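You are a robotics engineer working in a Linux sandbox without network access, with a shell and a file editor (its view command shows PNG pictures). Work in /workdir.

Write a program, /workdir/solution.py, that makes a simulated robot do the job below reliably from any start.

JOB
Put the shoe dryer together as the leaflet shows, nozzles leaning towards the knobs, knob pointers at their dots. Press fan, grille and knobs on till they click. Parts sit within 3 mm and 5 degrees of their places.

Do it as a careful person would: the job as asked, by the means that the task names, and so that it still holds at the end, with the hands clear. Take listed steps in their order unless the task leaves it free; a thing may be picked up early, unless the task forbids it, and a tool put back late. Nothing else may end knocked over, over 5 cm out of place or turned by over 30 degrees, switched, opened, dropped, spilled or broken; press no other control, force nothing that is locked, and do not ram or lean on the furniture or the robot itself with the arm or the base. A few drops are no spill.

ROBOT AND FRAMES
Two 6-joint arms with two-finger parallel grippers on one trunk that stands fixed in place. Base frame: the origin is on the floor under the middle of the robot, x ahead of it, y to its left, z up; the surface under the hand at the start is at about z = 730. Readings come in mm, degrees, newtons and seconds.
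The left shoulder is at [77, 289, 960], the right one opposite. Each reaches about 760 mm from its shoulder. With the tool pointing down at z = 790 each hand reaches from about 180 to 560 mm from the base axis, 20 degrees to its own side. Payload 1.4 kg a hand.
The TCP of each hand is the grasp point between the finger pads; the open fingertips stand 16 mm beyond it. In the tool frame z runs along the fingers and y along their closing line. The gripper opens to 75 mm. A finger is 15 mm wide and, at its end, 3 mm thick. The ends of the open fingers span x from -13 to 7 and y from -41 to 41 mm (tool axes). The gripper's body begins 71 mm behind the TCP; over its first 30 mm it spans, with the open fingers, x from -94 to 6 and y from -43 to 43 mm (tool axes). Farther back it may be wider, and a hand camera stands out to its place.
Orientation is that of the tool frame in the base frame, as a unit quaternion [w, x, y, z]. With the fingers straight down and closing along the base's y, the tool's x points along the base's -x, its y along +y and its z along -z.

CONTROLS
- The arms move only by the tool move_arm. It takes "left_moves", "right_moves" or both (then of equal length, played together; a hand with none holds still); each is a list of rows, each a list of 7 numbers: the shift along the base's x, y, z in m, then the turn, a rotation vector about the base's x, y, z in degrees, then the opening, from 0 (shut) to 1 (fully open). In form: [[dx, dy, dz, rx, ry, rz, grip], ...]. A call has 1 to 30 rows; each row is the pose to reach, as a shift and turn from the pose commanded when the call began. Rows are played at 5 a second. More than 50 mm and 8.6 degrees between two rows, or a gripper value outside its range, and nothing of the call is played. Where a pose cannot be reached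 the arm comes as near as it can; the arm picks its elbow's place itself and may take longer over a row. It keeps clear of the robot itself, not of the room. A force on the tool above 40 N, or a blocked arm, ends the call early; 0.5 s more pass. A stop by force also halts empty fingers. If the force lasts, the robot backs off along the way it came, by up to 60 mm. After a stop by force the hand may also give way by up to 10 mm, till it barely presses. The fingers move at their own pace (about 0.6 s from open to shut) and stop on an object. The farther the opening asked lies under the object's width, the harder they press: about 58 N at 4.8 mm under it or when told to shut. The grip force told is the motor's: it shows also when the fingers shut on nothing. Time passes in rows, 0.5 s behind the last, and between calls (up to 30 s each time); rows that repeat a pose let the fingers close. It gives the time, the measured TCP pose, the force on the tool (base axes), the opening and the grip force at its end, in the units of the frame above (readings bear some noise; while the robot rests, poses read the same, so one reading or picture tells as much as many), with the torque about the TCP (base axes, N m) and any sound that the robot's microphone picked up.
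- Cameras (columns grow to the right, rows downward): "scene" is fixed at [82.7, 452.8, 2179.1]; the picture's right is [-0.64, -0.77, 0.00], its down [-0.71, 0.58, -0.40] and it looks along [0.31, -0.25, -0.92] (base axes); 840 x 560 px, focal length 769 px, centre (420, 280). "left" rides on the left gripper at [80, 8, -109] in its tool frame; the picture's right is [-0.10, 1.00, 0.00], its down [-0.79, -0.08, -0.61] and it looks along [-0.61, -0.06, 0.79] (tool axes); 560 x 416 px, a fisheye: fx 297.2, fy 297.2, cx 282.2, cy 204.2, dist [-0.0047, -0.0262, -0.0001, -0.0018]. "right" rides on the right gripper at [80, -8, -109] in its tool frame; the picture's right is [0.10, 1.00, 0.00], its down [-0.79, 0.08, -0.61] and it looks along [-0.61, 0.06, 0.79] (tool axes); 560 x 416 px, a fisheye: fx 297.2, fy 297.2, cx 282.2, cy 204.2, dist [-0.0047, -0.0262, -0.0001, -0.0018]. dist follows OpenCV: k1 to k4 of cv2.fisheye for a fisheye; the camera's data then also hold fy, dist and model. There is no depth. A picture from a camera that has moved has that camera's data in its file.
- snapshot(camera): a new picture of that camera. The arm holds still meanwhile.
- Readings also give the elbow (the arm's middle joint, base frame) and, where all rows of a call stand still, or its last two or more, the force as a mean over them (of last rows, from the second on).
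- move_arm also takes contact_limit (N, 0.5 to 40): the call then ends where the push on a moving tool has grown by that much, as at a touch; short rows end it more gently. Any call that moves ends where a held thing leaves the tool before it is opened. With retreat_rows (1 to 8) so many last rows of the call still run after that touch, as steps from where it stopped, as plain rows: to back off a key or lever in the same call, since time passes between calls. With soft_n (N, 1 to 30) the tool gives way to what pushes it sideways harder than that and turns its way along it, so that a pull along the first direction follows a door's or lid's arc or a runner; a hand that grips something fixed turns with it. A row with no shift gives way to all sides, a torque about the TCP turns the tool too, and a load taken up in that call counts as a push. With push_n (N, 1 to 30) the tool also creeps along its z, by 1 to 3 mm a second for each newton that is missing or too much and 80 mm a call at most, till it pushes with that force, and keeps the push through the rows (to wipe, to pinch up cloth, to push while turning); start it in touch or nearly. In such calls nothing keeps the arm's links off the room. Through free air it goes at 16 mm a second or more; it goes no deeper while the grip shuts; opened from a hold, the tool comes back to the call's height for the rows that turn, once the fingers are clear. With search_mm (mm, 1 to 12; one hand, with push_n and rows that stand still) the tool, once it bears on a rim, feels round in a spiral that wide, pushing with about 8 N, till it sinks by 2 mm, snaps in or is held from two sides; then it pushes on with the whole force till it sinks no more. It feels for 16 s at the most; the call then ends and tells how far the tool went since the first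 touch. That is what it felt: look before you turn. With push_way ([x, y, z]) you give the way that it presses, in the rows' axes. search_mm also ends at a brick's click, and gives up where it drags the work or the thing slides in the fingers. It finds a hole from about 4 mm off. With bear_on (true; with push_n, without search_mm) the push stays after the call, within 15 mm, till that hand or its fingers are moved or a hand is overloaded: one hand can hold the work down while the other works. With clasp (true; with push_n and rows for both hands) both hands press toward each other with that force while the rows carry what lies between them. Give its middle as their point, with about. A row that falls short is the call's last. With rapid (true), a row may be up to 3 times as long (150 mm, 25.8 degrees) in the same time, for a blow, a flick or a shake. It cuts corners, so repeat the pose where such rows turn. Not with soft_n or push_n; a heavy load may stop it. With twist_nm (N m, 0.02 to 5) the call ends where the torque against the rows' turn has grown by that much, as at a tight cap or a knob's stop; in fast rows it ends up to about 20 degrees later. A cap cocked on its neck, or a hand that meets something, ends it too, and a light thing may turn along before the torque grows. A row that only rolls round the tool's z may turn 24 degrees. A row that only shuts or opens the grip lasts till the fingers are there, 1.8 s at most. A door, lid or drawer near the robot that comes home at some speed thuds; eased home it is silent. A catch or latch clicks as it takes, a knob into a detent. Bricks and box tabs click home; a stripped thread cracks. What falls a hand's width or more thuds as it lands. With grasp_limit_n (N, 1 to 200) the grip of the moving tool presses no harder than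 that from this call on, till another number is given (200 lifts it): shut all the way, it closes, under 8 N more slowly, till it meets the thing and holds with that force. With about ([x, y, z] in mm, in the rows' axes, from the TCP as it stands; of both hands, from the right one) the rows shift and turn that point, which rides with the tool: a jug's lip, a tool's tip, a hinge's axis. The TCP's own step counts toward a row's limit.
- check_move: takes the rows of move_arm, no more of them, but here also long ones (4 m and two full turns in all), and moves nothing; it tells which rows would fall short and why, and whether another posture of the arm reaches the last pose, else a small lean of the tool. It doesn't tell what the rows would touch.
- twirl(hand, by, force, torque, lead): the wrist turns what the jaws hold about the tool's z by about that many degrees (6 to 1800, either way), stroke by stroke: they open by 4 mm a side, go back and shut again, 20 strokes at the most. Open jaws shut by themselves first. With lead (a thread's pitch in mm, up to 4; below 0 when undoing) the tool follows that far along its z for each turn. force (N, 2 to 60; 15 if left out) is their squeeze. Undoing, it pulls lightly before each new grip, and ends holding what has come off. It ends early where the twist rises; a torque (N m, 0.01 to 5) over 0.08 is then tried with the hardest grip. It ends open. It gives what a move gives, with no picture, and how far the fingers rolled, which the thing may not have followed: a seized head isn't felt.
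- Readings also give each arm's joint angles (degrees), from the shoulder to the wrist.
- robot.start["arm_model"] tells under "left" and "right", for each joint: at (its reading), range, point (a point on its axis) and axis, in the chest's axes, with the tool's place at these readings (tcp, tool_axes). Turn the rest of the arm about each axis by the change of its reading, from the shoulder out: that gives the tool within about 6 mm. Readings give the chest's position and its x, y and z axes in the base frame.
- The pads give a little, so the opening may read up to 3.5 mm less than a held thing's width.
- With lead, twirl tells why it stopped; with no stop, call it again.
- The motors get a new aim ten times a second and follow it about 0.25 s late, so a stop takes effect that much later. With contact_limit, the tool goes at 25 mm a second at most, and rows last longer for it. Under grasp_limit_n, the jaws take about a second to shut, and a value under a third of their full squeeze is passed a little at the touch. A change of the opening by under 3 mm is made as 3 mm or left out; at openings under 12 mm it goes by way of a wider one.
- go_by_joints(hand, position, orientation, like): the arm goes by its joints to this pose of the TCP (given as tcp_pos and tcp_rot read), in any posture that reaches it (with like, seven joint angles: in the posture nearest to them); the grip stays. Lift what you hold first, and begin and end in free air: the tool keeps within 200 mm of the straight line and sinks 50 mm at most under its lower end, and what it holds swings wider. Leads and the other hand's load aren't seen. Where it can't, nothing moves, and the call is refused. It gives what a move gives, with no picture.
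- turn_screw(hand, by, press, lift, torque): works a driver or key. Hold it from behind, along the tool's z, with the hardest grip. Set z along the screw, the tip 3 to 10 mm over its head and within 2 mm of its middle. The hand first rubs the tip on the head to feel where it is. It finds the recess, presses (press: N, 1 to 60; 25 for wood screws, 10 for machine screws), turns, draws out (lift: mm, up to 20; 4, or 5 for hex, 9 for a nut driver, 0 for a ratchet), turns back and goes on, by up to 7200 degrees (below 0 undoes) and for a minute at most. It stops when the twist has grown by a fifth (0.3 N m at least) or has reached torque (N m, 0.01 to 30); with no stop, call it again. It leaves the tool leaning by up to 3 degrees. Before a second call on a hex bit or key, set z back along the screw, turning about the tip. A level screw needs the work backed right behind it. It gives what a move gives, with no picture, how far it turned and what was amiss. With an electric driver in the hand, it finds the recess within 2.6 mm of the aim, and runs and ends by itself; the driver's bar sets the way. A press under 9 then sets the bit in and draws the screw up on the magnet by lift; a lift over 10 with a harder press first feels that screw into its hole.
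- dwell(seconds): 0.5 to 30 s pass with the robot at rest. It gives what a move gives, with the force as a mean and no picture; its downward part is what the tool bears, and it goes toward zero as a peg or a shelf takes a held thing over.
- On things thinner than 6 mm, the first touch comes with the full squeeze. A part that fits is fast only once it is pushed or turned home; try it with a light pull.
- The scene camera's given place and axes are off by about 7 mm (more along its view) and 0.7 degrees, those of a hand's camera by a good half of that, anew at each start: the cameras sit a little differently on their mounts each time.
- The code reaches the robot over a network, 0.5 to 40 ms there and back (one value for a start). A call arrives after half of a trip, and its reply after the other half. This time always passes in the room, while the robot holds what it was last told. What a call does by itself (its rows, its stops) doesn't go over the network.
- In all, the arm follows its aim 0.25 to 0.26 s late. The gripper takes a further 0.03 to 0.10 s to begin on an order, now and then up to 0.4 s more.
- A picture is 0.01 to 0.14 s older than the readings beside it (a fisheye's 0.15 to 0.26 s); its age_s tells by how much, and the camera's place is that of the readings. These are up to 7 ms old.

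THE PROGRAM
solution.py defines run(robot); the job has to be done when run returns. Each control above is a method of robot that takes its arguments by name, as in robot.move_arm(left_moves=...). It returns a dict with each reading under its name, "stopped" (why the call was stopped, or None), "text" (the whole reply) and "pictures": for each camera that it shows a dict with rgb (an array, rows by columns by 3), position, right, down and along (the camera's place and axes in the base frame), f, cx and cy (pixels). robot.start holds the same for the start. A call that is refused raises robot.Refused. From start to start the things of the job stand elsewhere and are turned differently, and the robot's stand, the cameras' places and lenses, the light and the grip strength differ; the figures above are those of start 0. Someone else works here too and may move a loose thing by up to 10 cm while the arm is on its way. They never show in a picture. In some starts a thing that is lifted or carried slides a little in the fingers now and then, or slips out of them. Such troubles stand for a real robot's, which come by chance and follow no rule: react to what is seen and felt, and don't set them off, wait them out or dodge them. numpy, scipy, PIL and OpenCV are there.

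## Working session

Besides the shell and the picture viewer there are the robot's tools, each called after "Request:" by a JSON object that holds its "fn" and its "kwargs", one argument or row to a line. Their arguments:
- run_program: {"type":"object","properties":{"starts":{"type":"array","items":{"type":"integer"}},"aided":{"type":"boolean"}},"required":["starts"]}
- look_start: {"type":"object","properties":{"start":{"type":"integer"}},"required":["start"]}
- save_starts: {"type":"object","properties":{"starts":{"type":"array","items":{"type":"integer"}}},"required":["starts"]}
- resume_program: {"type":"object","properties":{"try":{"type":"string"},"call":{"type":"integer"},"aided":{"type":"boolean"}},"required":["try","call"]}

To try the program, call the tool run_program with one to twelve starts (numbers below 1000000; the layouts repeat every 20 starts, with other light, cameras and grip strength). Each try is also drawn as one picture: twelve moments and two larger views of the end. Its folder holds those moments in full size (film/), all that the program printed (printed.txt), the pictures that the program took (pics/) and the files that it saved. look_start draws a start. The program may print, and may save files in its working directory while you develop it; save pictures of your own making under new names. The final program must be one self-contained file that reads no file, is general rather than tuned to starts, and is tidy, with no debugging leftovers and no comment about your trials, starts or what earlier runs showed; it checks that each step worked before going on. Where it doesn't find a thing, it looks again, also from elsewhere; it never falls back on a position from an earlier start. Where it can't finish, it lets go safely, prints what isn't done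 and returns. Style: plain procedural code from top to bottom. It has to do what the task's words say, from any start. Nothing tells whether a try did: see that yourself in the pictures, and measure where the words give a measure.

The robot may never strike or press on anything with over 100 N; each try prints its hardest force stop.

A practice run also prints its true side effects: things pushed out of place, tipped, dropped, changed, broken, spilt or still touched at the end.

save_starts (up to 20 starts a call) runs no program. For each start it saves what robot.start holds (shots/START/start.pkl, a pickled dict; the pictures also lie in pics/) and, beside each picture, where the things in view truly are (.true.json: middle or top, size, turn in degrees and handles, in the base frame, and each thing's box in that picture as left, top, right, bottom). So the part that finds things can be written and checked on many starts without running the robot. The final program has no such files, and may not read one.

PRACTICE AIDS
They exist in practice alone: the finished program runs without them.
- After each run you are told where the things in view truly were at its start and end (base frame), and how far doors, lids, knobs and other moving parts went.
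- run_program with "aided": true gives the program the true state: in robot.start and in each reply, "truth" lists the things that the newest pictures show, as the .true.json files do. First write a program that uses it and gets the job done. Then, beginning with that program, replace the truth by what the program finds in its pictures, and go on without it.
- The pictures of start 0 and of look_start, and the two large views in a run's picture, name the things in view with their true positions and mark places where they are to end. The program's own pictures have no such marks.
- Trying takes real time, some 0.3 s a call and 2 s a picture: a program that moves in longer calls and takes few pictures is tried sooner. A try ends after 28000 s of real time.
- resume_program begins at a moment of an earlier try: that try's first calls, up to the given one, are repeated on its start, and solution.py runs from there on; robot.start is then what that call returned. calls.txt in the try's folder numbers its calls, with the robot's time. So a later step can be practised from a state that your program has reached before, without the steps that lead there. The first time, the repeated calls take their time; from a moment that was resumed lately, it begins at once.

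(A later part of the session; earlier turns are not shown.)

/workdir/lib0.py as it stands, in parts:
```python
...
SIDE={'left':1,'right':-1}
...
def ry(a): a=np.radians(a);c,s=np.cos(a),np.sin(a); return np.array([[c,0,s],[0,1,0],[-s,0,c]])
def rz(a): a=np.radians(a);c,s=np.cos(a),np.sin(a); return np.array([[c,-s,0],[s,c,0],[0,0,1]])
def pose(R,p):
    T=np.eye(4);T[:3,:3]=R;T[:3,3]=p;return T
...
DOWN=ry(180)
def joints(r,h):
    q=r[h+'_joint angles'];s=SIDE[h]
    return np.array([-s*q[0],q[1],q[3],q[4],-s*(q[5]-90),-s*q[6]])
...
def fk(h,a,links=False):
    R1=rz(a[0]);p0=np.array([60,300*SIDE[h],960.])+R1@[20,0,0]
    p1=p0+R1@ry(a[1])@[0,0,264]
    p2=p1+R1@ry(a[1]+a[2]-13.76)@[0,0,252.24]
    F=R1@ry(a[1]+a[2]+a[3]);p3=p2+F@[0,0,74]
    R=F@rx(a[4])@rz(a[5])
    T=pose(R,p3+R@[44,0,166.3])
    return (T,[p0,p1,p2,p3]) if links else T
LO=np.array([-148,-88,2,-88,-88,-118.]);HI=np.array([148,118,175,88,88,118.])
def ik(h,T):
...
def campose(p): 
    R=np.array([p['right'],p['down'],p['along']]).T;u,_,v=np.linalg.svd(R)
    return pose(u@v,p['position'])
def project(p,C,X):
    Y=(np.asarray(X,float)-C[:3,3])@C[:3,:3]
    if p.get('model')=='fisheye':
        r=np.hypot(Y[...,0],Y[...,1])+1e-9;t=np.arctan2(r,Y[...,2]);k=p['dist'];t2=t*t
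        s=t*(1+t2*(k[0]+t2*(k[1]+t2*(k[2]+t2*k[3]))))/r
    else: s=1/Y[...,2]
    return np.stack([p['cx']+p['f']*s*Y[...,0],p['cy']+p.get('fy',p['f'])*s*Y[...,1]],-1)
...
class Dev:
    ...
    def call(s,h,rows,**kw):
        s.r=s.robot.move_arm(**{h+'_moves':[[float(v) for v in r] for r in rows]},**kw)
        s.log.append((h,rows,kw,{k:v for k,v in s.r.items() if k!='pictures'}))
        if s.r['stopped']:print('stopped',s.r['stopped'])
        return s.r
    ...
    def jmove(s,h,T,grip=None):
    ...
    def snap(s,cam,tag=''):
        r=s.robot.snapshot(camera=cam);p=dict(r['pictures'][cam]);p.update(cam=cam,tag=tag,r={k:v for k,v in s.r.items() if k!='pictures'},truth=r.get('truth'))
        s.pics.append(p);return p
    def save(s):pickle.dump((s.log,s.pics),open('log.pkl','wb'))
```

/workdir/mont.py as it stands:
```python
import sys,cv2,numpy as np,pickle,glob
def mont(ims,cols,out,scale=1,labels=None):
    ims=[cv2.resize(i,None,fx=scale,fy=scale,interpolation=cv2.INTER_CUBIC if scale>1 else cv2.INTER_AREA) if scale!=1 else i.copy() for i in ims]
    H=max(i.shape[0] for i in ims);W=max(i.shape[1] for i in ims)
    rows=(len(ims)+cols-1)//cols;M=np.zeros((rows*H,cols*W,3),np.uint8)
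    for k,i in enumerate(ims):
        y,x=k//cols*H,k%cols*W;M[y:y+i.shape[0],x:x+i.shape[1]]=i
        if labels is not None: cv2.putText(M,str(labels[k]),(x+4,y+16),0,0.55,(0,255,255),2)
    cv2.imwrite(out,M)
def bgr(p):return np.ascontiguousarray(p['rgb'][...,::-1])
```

View /workdir/tmp/a.png

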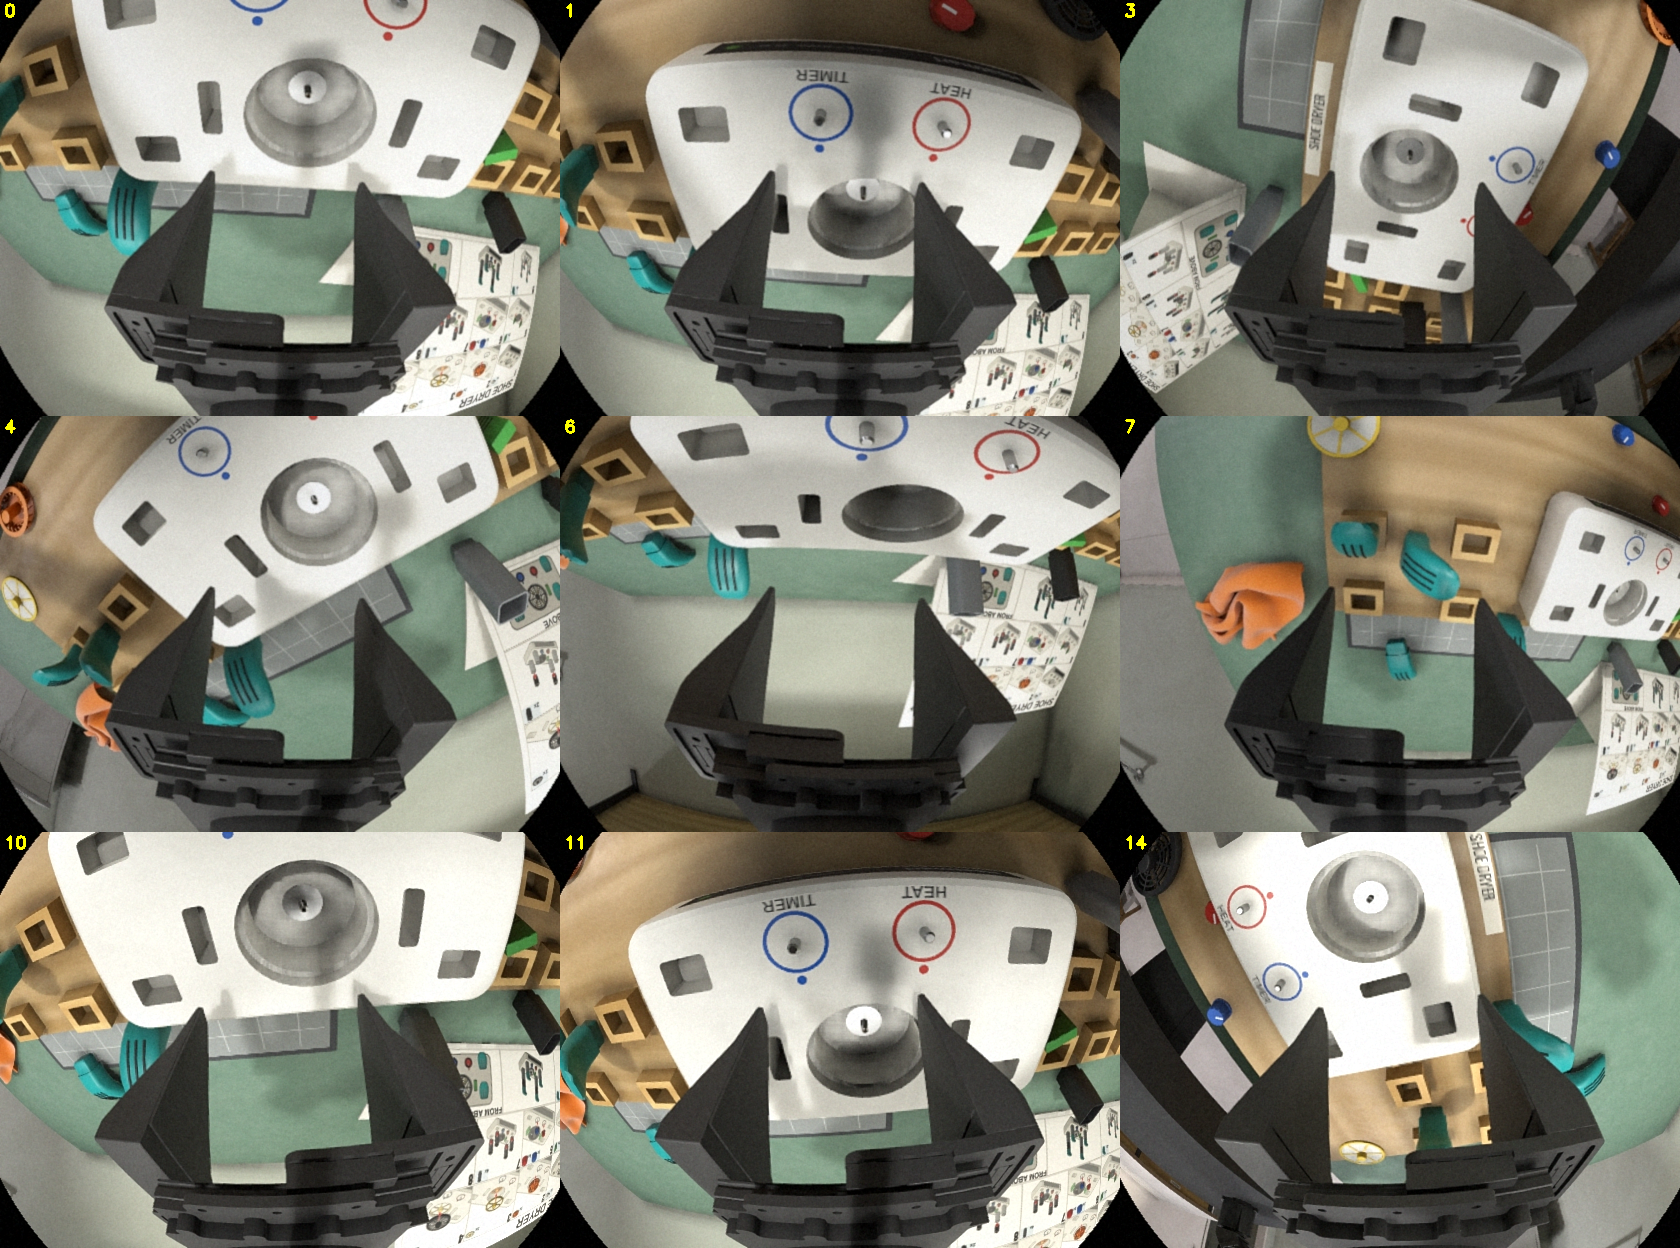

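```bash
cd /workdir; python3 - <<'E'
from mont import *
log,pics=pickle.load(open('runs/004_start5/log.pkl','rb'))
a=[bgr(pics[i])[::-1,::-1] for i in (-2,-1)]
mont([x[100:,60:500] for x in a],2,'tmp/b.png',2)
mont([bgr(pics[1])[60:170,220:420],bgr(pics[11])[60:170,190:410],bgr(pics[6])[0:110,240:460],bgr(pics[0])[50:175,220:400]],2,'tmp/a.png',3.5)
E
```

```text
(no output)
```

View /workdir/tmp/b.png

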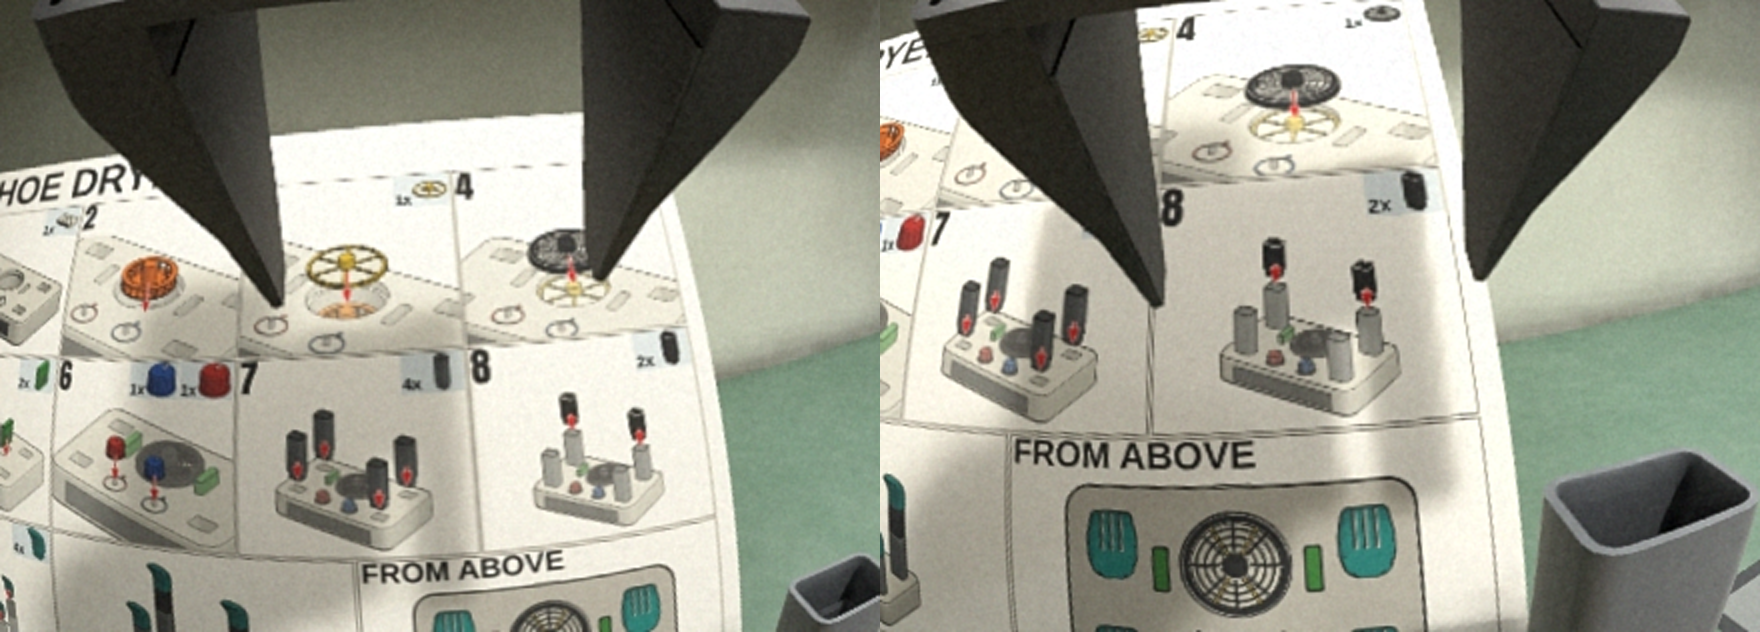

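View /workdir/tmp/a.png

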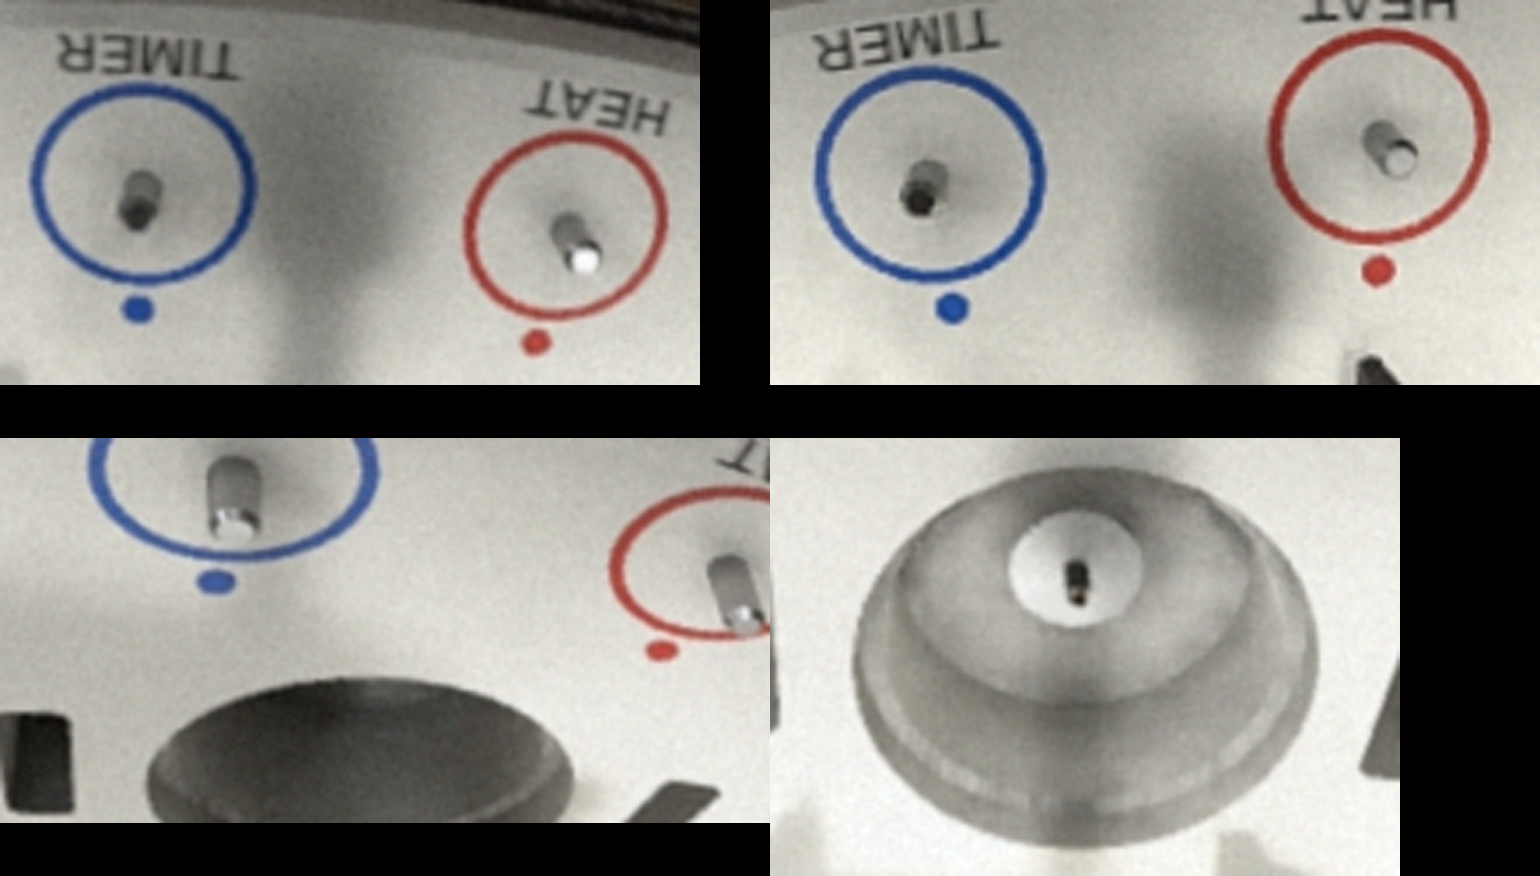

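```bash
cd /workdir; cat >> mont.py <<'E'
from lib0 import *
def ortho(p,C,z,x0,x1,y0,y1,s=2,F=np.eye(4),grid=50):
    xs=np.arange(x1,x0,-1/s);ys=np.arange(y1,y0,-1/s)
    X=np.stack([*np.meshgrid(xs,ys,indexing='ij'),np.full((len(xs),len(ys)),z)],-1)@F[:3,:3].T+F[:3,3]
    uv=project(p,C,X).astype(np.float32)
    im=cv2.remap(bgr(p),uv[...,0],uv[...,1],cv2.INTER_CUBIC)
    if grid:
        for x in range(int(np.ceil(x0/grid))*grid,int(x1),grid):
            for y in range(int(np.ceil(y0/grid))*grid,int(y1),grid):
                cv2.drawMarker(im,(int(round((y1-y)*s)),int(round((x1-x)*s))),(255,0,255),cv2.MARKER_CROSS,5,1)
            cv2.putText(im,str(x),(0,int((x1-x)*s)+4),0,0.4,(0,255,255),1)
        for y in range(int(np.ceil(y0/grid))*grid,int(y1),grid):cv2.putText(im,str(y),(int((y1-y)*s)-10,10),0,0.4,(0,255,255),1)
    return im
E
python3 - <<'E'
from mont import *
log,pics=pickle.load(open('runs/004_start5/log.pkl','rb'))
mont([ortho(pics[i],campose(pics[i]),786,280,500,-130,200,2.5) for i in (2,11,3,14)],2,'tmp/a.png')
E
```

```text
(no output)
```

View /workdir/tmp/a.png

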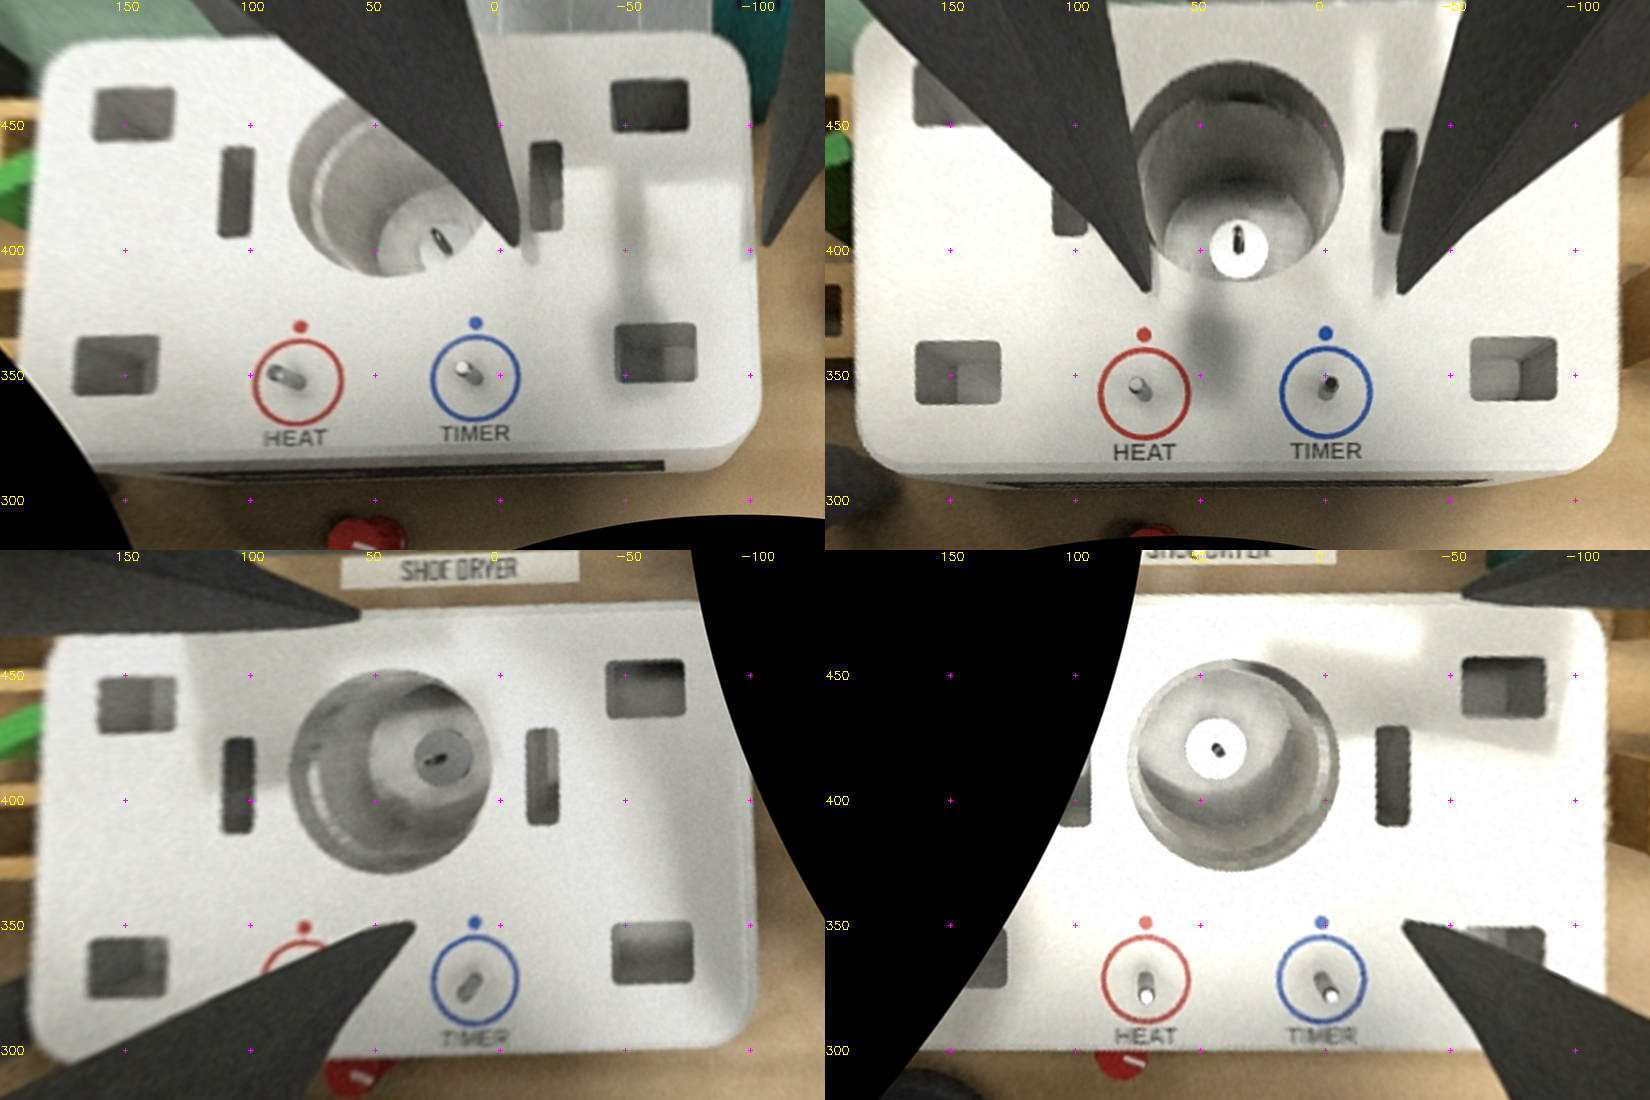

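```bash
cd /workdir; cat > ba.py <<'E'
from mont import *
from scipy.optimize import least_squares
from scipy.ndimage import map_coordinates
def rrect(cx,cy,a,b,r,z,n=6,nc=0):
    P=[];N=[]
    for sx,sy in ((1,0),(0,1),(-1,0),(0,-1)):
        L=(b if sx else a)-r
        for t in (np.arange(n)+.5)/n*2-1:
            P.append([cx+sx*a+(0 if sx else t*L),cy+sy*b+(t*L if sx else 0),z]);N.append([sx,sy,0])
    for sx in(1,-1):
        for sy in(1,-1):
            for t in (np.arange(nc)+.5)/max(nc,1)*np.pi/2:
                P.append([cx+sx*(a-r+r*np.cos(t)),cy+sy*(b-r+r*np.sin(t)),z]);N.append([sx*np.cos(t),sy*np.sin(t),0])
    return np.array(P),np.array(N,float)
def circ(cx,cy,r,z,n):
    t=np.arange(n)*2*np.pi/n;N=np.stack([np.cos(t),np.sin(t),0*t],1)
    return N*r+[cx,cy,z],N
def delta(x):return pose(Rot.from_rotvec(np.radians(x[3:6])).as_matrix(),x[:3])
def search(g,uv,n,rng,pol=None):
    s=np.arange(-rng,rng+.01,.5);q=uv[:,None]+s[None,:,None]*n[:,None]
    f=lambda q:map_coordinates(g,[q[...,1],q[...,0]],order=1,mode='nearest')
    d=f(q+.7*n[:,None])-f(q-.7*n[:,None])
    if pol is not None:d=np.where(pol[:,None]==0,abs(d),d*pol[:,None])
    k=np.argmax(d*np.exp(-.5*(s/rng)**2),1);k=np.clip(k,1,len(s)-2);i=np.arange(len(k))
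    a,b,c=d[i,k-1],d[i,k],d[i,k+1];den=a-2*b+c
    off=s[k]+.5*np.clip(.5*(a-c)/np.where(den<0,den,-1e9),-1,1)
    return off,b*(den<0)
def normals(p,C,P,N):
    uv=project(p,C,P);t=project(p,C,P+.2*np.cross(N,[0,0,1]))-uv;n=np.stack([t[:,1],-t[:,0]],1);n/=np.linalg.norm(n,axis=1,keepdims=True)+1e-9
    n*=np.sign(((project(p,C,P+.2*N)-uv)*n).sum(1))[:,None];return uv,n
def gripmask(pics,h):
    G=np.array([p['rgb'].max(2) for p in pics if p['cam']==h]);m=(np.percentile(G,70,axis=0)<95).astype(np.uint8)
    m=cv2.morphologyEx(m,cv2.MORPH_OPEN,np.ones((3,3)));m[350:]=1
    return cv2.dilate(m,np.ones((9,9)))>0
def ok(mask,uv):
    u=np.round(uv).astype(int);i=(u[:,0]>4)&(u[:,0]<mask.shape[1]-5)&(u[:,1]>4)&(u[:,1]<mask.shape[0]-5)
    i[i]=~mask[u[i,1],u[i,0]];return i
E
cat > ba1.py <<'E'
from ba import *
log,pics=pickle.load(open('runs/004_start5/log.pkl','rb'))
masks={h:gripmask(pics,h) for h in SIDE}
names='sx sa sb wx wr cx cy ca cb kx ky r0 r1 dx dr f1 u1 v1 f2 u2 v2'.split()
m0=np.array([50,11.3,16,28,40.5,28,60,18.7,6.7,-55,35,15.7,17.5,-33,2.7,0,0,0,0,0,0.])
def model(m):
    v=dict(zip(names,m));L=[]
    for s in(1,-1):
        for t in(1,-1):L.append((*rrect(t*v['sx'],s*105,v['sa'],v['sb'],3.5,0),1))
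        L.append((*rrect(v['cx'],s*v['cy'],v['ca'],v['cb'],3,0),1))
        L.append((*circ(v['kx'],s*v['ky'],v['r0'],0,24),-1));L.append((*circ(v['kx'],s*v['ky'],v['r1'],0,24),1));L.append((*circ(v['dx'],s*v['ky'],v['dr'],0,8),1))
    L.append((*circ(v['wx'],0,v['wr'],0,48),1))
    return np.vstack([l[0] for l in L]),np.vstack([l[1] for l in L]),np.concatenate([[l[2]]*len(l[0]) for l in L])
B=pose(rz(0),[390,38,795]);P,N,pol=model(m0)
idx=[0,1,2,3,4,5,6,7,10,11,12,13,14,15,16,17];Cs={};G={}
for i in idx:
    p=pics[i];g=G[i]=cv2.GaussianBlur(p['rgb'].min(2).astype(np.float32),(0,0),.7);C=inv(B)@campose(p)
    gb=cv2.GaussianBlur(g,(0,0),2);gx,gy=cv2.Sobel(gb,-1,1,0)/8*~masks[p['cam']],cv2.Sobel(gb,-1,0,1)/8*~masks[p['cam']]
    best=(-1e9,);sel=(pol>0)
    for th in(-4,-2,0,2,4):
      for dz in(-10,0,10):
        for dx in range(-30,31,3):
          for dy in range(-30,31,3):
            C1=pose(rz(th),[dx,dy,dz])@C
            uv,n=normals(p,C1,P[sel][::2],N[sel][::2]);k=ok(masks[p['cam']],uv);u=uv[k].astype(int)
            sc=np.clip(gx[u[:,1],u[:,0]]*n[k,0]+gy[u[:,1],u[:,0]]*n[k,1],-8,8).sum()
            if sc>best[0]:best=(sc,C1)
    Cs[i]=best[1]
m=m0.copy()
def cam(p,m):
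    q=dict(p);o=m[-6:-3] if p['cam']=='left' else m[-3:];q['f']=q['fy']=p['f']+o[0];q['cx']+=o[1];q['cy']+=o[2];return q
for it,rng in enumerate([8,6,4,3,2,2,1.5,1.5]):
    P,N,pol=model(m);obs={}
    for i in idx:
        p=cam(pics[i],m);uv,n=normals(p,Cs[i],P,N);off,st=search(G[i],uv,n,rng,pol);k=ok(masks[p['cam']],uv)&(st>8);obs[i]=(k,uv[k]+off[k,None]*n[k],n[k])
    def res(x):
        mm=m+x[:len(m)]*(it>1)*np.r_[np.ones(15),np.ones(6)*(it>3)];P=model(mm)[0]
        return np.concatenate([((project(cam(pics[i],mm),Cs[i]@delta(x[len(m)+6*j:]),P[obs[i][0]])-obs[i][1])*obs[i][2]).sum(1) for j,i in enumerate(idx)]+[x*1e-3])
    r=least_squares(res,np.zeros(len(m)+6*len(idx)),loss='cauchy',f_scale=rng/5,max_nfev=10)
    m=m+r.x[:len(m)]*(it>1)*np.r_[np.ones(15),np.ones(6)*(it>3)]
    for j,i in enumerate(idx):Cs[i]=Cs[i]@delta(r.x[len(m)+6*j:])
    print(it,len(r.fun),np.median(abs(r.fun)).round(3))
print(dict(zip(names,m.round(2).tolist())))
for i in idx:
    E=campose(pics[i])@inv(Cs[i]);print(i,obs[i][0].sum(),E[:3,3],np.degrees(Rot.from_matrix(E[:3,:3]).as_rotvec()),joints(pics[i]['r'],pics[i]['cam']))
pickle.dump((Cs,m),open('tmp/ba1.pkl','wb'))
E
time python3 ba1.py
```

```text
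0 3489 0.782
1 3420 0.732
2 3245 0.134
3 3728 0.1
4 3728 0.091
5 3727 0.092
6 3727 0.091
7 3727 0.09
{'sx': 52.5, 'sa': 12.03, 'sb': 16.32, 'wx': 22.51, 'wr': 41.56, 'cx': 18.23, 'cy': 62.19, 'ca': 19.61, 'cb': 6.77, 'kx': -61.04, 'ky': 34.33, 'r0': 15.46, 'r1': 17.64, 'dx': -38.72, 'dr': 2.62, 'f1': 0.51, 'u1': 0.9, 'v1': 0.54, 'f2': 0.15, 'u2': 0.66, 'v2': -0.35}
0 229 [410.33  34.06 788.81] [-0.32  3.8   1.63] [39.2 58.5 45.5 68.7  6.  38.8]
1 225 [411.26  38.46 786.22] [0.04 4.11 1.66] [41.9 53.  60.6 66.4  0.7 41.7]
2 281 [408.22  43.69 785.51] [0.4  4.05 1.42] [33.5 41.4 80.1 58.4  0.2 33.9]
3 263 [389.13  46.3  783.3 ] [-0.28  3.44  1.75] [ 43.2  62.3  32.3  86.   -0.4 -56.6]
4 220 [403.96  30.31 786.59] [0.69 4.02 1.42] [34.1 54.6 48.4 77.3 -0.2 73.7]
5 99 [405.9   33.46 789.79] [-1.2   3.45  2.12] [38.3 43.7 68.6 43.6 17.7 34.7]
6 281 [415.06  35.41 785.92] [-2.08  3.39  1.59] [ 48.2  26.7 103.9  19.6  28.9  40.4]
7 278 [396.71  68.13 781.72] [1.61 3.64 1.47] [ 8.9 14.4 95.4 70.3  0.5  8.7]
10 165 [399.41  35.48 793.12] [-0.5  -0.64  0.42] [-35.3  49.6  61.8  59.6  -5.6 -34.5]
11 230 [400.89  35.47 794.3 ] [-0.41 -0.1   0.16] [-38.1  45.9  73.9  60.8  -0.6 -38.3]
12 266 [399.61  41.6  793.8 ] [-0.7  -0.04  0.25] [-44.8  65.3  34.9  79.1   0.1 -44.7]
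13 281 [401.    33.19 791.43] [-0.16 -0.19  0.3 ] [-29.9  42.2  73.1  65.6  -0.1 -30.3]
14 233 [391.83  38.23 790.84] [-0.19 -0.25  0.14] [-43.2  60.8  34.7  84.3   0.5  56.6]
15 239 [400.05  40.7  791.22] [-0.61 -0.28  0.47] [-34.   53.9  50.2  76.1   0.4 -73.4]
16 82 [396.91  35.88 793.22] [-0.75 -0.51  0.37] [-38.3  43.3  69.1  43.4 -17.4 -34.9]
17 238 [402.03  36.85 796.08] [-1.09 -0.43  0.41] [-48.4  27.1 103.8  19.4 -28.8 -40.2]
real	0m23.055s
user	0m29.524s
sys	0m0.160s
```

```bash
cd /workdir; cat > kin1.py <<'E'
from ba import *
import json
log,pics=pickle.load(open('runs/004_start5/log.pkl','rb'));Cs,m=pickle.load(open('tmp/ba1.pkl','rb'))
def res(x,pr=False):
    B=pose(rz(x[3]),x[:3]);out=[]
    for i,C in Cs.items():
        p=pics[i];h=p['cam'];o=x[5:17] if h=='left' else x[17:29]
        a=joints(p['r'],h);M=inv(tcp(p['r'],h))@campose(p)
        Ck=fk(h,a+o[:6])@inv(fk(h,a))@campose(p)@delta(o[6:]);C=C.copy();C[:3,3]*=x[4]
        E=inv(Ck)@B@C;e=np.r_[E[:3,3],np.degrees(Rot.from_matrix(E[:3,:3]).as_rotvec())*3];out.append(e)
        if pr:print(i,e)
    for o in(x[5:17],x[17:29]):out.append(o*np.r_[[.1]*6,[.2]*3,[2]*3])
    return np.concatenate(out)
x=np.zeros(29);x[:5]=[400,35,790,0,1]
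r=least_squares(res,x);res(r.x,1);print(r.x[:5].round(4),r.x[4]*105);print(r.x[5:17]);print(r.x[17:])
sz=set()
for s in range(20):
    for t in json.load(open(f'shots/{s}/pics/000_scene.true.json'))['things']:sz.add((t['name'],tuple(t['size'])))
print(sorted(sz))
p=pics[21]
cv2.imwrite('tmp/a.png',ortho(p,campose(p),760,150,750,-500,600,1.5))
E
python3 kin1.py
```

```text
0 [ 0.79 -0.56 -0.54  0.22  0.21 -0.2 ]
1 [-0.36  0.31  1.74 -0.53 -0.8   0.04]
2 [ 0.84  0.35  0.21 -0.59  0.06 -0.22]
3 [ 0.23 -0.33  0.19  0.24 -1.09  0.24]
4 [ 0.18 -0.63 -0.61 -0.28  0.24 -0.06]
5 [-0.62  0.32  0.5   0.83 -0.01  0.34]
6 [-1.5  -0.19 -0.16  0.64  1.28 -0.16]
7 [ 0.36  0.56 -1.6  -1.08  0.27  0.25]
10 [ 0.41  0.61 -0.75  0.93 -0.34 -0.01]
11 [ 0.69  0.61  1.   -0.64  0.31 -0.53]
12 [-0.28 -0.16  1.24 -0.55  0.69  0.13]
13 [-0.21  0.11 -0.34 -0.59 -0.37 -0.51]
14 [-0.64  0.17 -0.07 -0.21  0.92 -0.1 ]
15 [-0.43 -1.06 -1.   -0.39 -0.15  0.27]
16 [ 0.46  0.16 -0.15  0.62 -0.37  0.12]
17 [ 0.08 -0.47  0.22  0.61 -0.63  0.62]
[403.24  48.28 796.48   1.29   0.94] 98.29524653191046
[ 1.52  0.51  0.14  0.   -0.06  0.62  1.65 -0.66  3.98 -0.17  0.04 -0.  ]
[ 2.02  0.3  -0.21 -2.55  2.48  2.11 -2.03 -4.52 -6.46 -0.42  0.13  0.17]
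[('charcoal cartridge', (12.0, 36.0, 44.0)), ('dryer nozzle', (40.0, 55.0, 86.0)), ('dust filter', (77.0, 77.0, 14.0)), ('fan grille', (86.0, 86.0, 27.0)), ('fan wheel', (60.0, 60.0, 25.0)), ('heat knob', (26.0, 26.0, 18.0)), ('long duct', (36.0, 28.0, 103.0)), ('short duct', (36.0, 28.0, 78.0)), ('timer knob', (26.0, 26.0, 18.0))]
```

View /workdir/tmp/a.png

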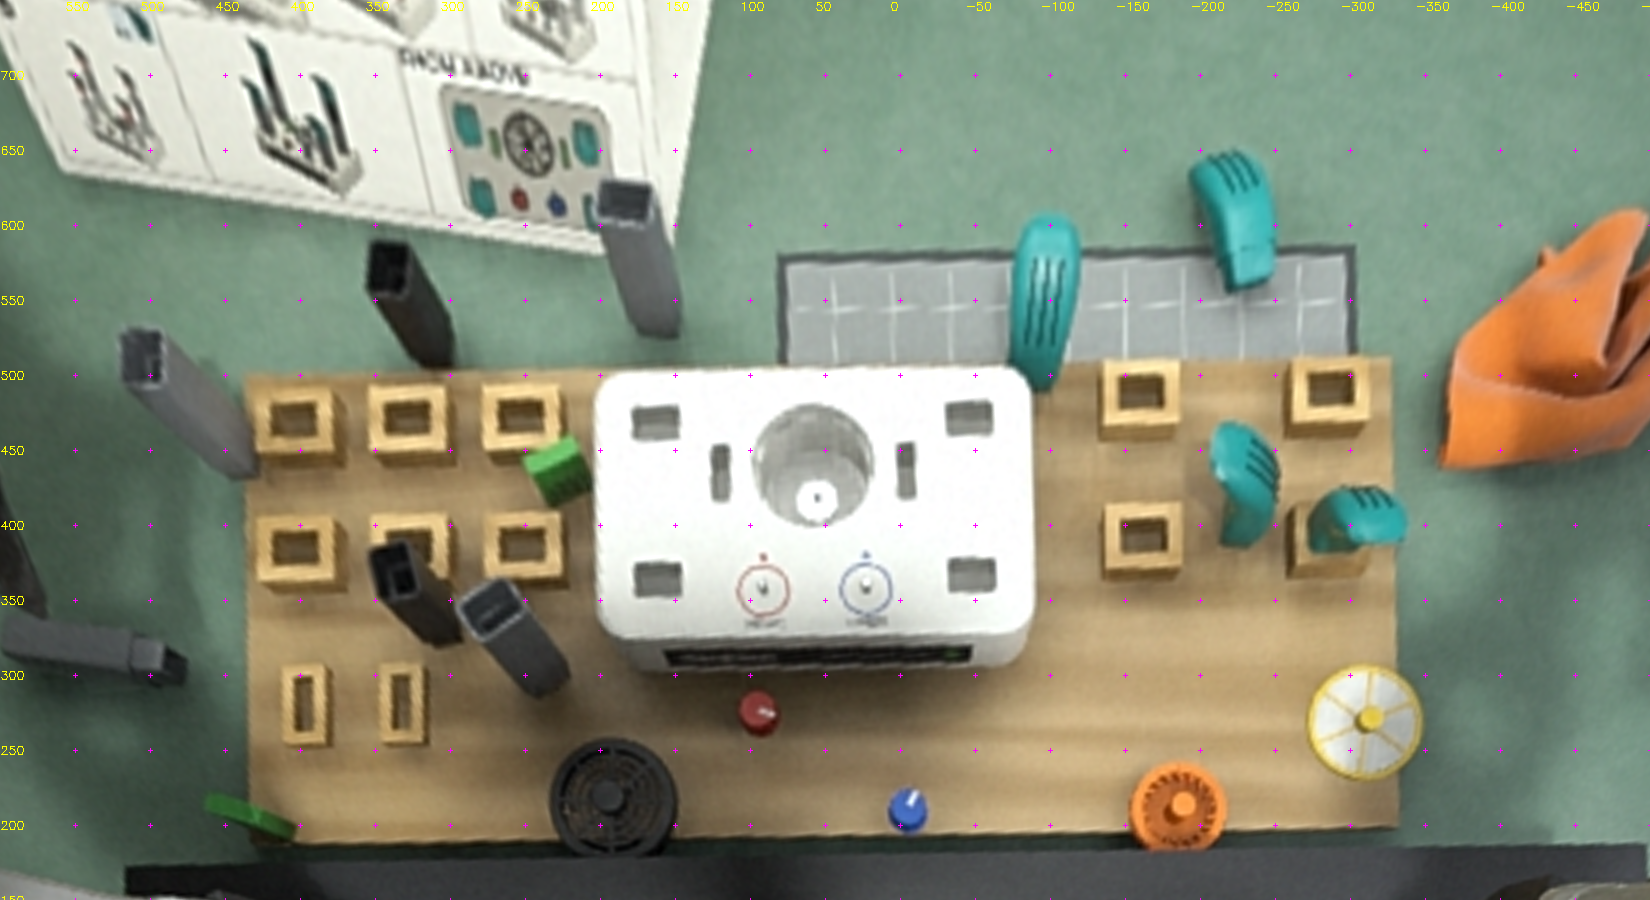

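```bash
cd /workdir
python3 - <<'E'
from mont import *
ims=[];S=[2,7,9,12,13,15,17,19,3]
for s in S:
    p=pickle.load(open(f'shots/{s}/start.pkl','rb'))['pictures']['scene']
    ims.append(ortho(p,campose(p),750,150,950,-560,640,0.48,grid=100))
mont(ims,3,'tmp/a.png',1,S)
E
```

```text
(no output)
```

View /workdir/tmp/a.png

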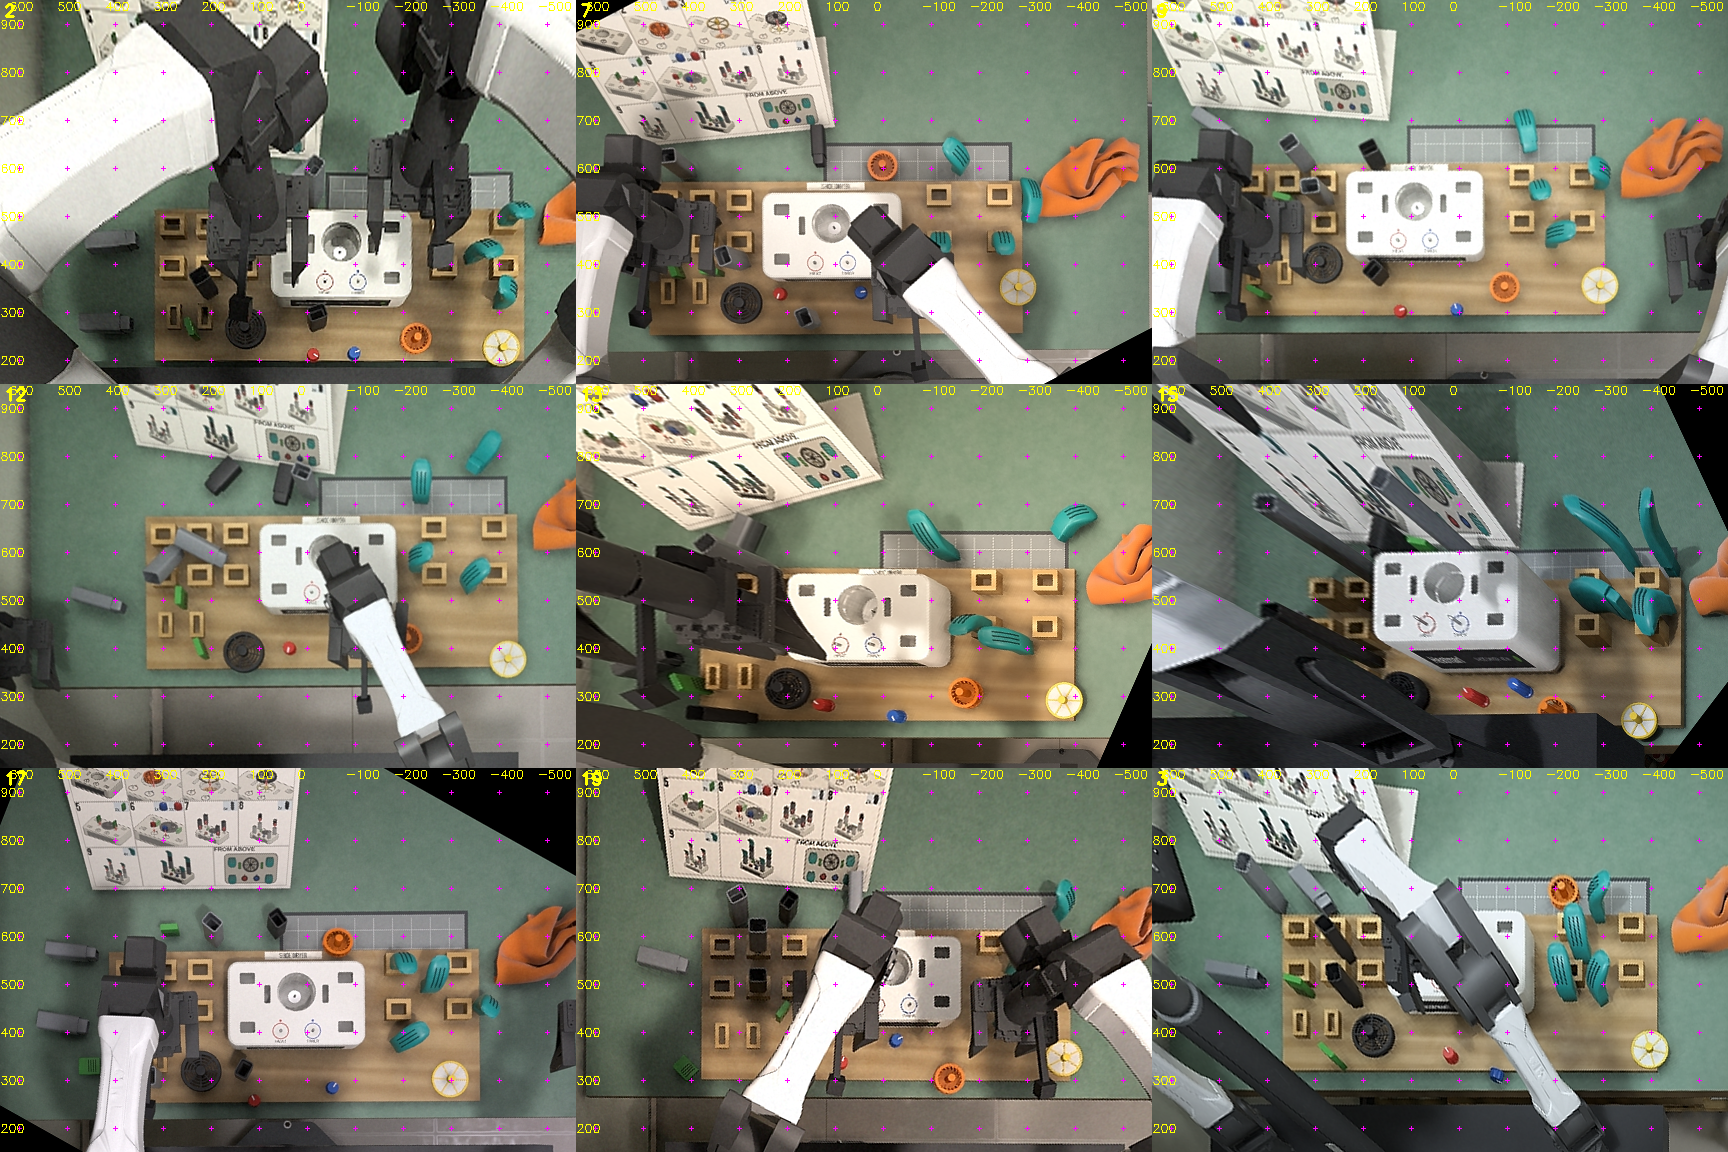

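```bash
cd /workdir; cat > solution.py <<'E'
import sys,os,time
sys.path.insert(0,'/workdir')
from lib0 import *
def run(robot):
    d=Dev(robot);t=time.time();rng=np.random.default_rng(1)
    d.jmove('left',pose(DOWN,[230,480,1000]));d.jmove('right',pose(DOWN,[230,-480,1000]));d.snap('scene')
    for h in ['right','left']:
        s=SIDE[h];n=0
        while n<36:
            p=[rng.uniform(280,620),s*rng.uniform(-100,420)+50,rng.uniform(890,960)]
            R=Rot.from_rotvec(np.radians([rng.uniform(-30,30),rng.uniform(-50,10),0])).as_matrix()@rz(rng.uniform(-110,110))@DOWN
            T=pose(R,p);a=ik(h,T)
            if a is None or np.any(a<LO+5) or np.any(a>HI-5) or a[2]<25:continue
            c=T@[80,0,-109,1];v=R@[-.3,0,.95];q=c[:3]+v*(760-c[2])/v[2]
            if not(v[2]<-.5 and 430<q[0]<600 and -230<q[1]<420):continue
            a0=joints(d.r,h)
            if min(fk(h,a0+(a-a0)*k)[2,3] for k in np.linspace(0,1,9))<880:continue
            d.jmove(h,T);d.snap(h);n+=1
        d.jmove(h,pose(DOWN,[230,480*s,1000]))
    for h in ['left','right']:
        s=SIDE[h]
        d.jmove(h,pose(ry(-8)@DOWN,[470,60,900]))
        for g in (0.75,0.5,0.25,0,1):
            d.call(h,[[0,0,0,0,0,0,g]]*3);d.snap(h,'grip')
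        for ax in range(3):
            for st in [1]*8+[-1]*16+[1]*8:
                r=[0]*6+[1];r[ax]=st/1000;d.call(h,[r])
        for k in range(4):
            d.r=robot.dwell(seconds=2);d.log.append((h,[],{},d.r))
        d.jmove(h,pose(DOWN,[230,480*s,1000]))
    d.save();print(time.time()-t)
E
```

```text
(no output)
```

Request:
{"fn": "run_program", "kwargs": {
  "starts": [9],
  "aided": true
}}

```text
start 9: the program ran to its end; ended at 432 s after 372 calls; force stops 0; side effects: none; picture: runs/005_start9/film.png
truly, at the start (base frame, mm): long duct middle [695.0, 509.0, 748.0], turned 56.0 degrees; dryer nozzle middle [690.0, -134.0, 741.0], turned 102.0 degrees; long duct middle [617.0, 323.0, 792.0], turned 126.0 degrees; dryer nozzle middle [578.0, -276.0, 786.0], turned 177.0 degrees; long duct middle [539.0, 283.0, 793.0], turned -84.0 degrees; dryer nozzle middle [541.0, -159.0, 784.0], turned -78.0 degrees; long duct middle [402.0, 511.0, 744.0], turned 90.0 degrees; dryer nozzle middle [455.0, -199.0, 784.0], turned -2.0 degrees; short duct middle [619.0, 177.0, 780.0], turned 117.0 degrees; charcoal cartridge middle [347.0, 418.0, 763.0], turned 153.0 degrees; short duct middle [380.0, 170.0, 780.0], turned 139.0 degrees; charcoal cartridge middle [538.0, 363.0, 763.0], turned 164.0 degrees; dust filter middle [363.0, -287.0, 748.0], turned 173.0 degrees; heat knob middle [310.0, 130.0, 750.0], turned -159.0 degrees; timer knob middle [313.0, 12.0, 750.0], turned -75.0 degrees; fan wheel middle [359.0, -88.0, 753.0], turned 75.0 degrees
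truly, at the end (base frame, mm): long duct middle [695.0, 509.0, 748.0], turned 56.0 degrees; dryer nozzle middle [690.0, -134.0, 741.0], turned 102.0 degrees; long duct middle [617.0, 323.0, 792.0], turned 126.0 degrees; dryer nozzle middle [578.0, -276.0, 786.0], turned 177.0 degrees; long duct middle [539.0, 283.0, 793.0], turned -84.0 degrees; dryer nozzle middle [541.0, -159.0, 784.0], turned -78.0 degrees; long duct middle [402.0, 511.0, 744.0], turned 90.0 degrees; dryer nozzle middle [455.0, -199.0, 784.0], turned -2.0 degrees; short duct middle [619.0, 177.0, 780.0], turned 117.0 degrees; charcoal cartridge middle [347.0, 418.0, 763.0], turned 153.0 degrees; short duct middle [380.0, 170.0, 780.0], turned 139.0 degrees; charcoal cartridge middle [538.0, 363.0, 763.0], turned 164.0 degrees; dust filter middle [363.0, -287.0, 748.0], turned 173.0 degrees; heat knob middle [310.0, 130.0, 750.0], turned -159.0 degrees; timer knob middle [313.0, 12.0, 750.0], turned -75.0 degrees; fan wheel middle [359.0, -88.0, 753.0], turned 75.0 degrees
unreachable [470.  60. 900.]
146.4356141090393
```

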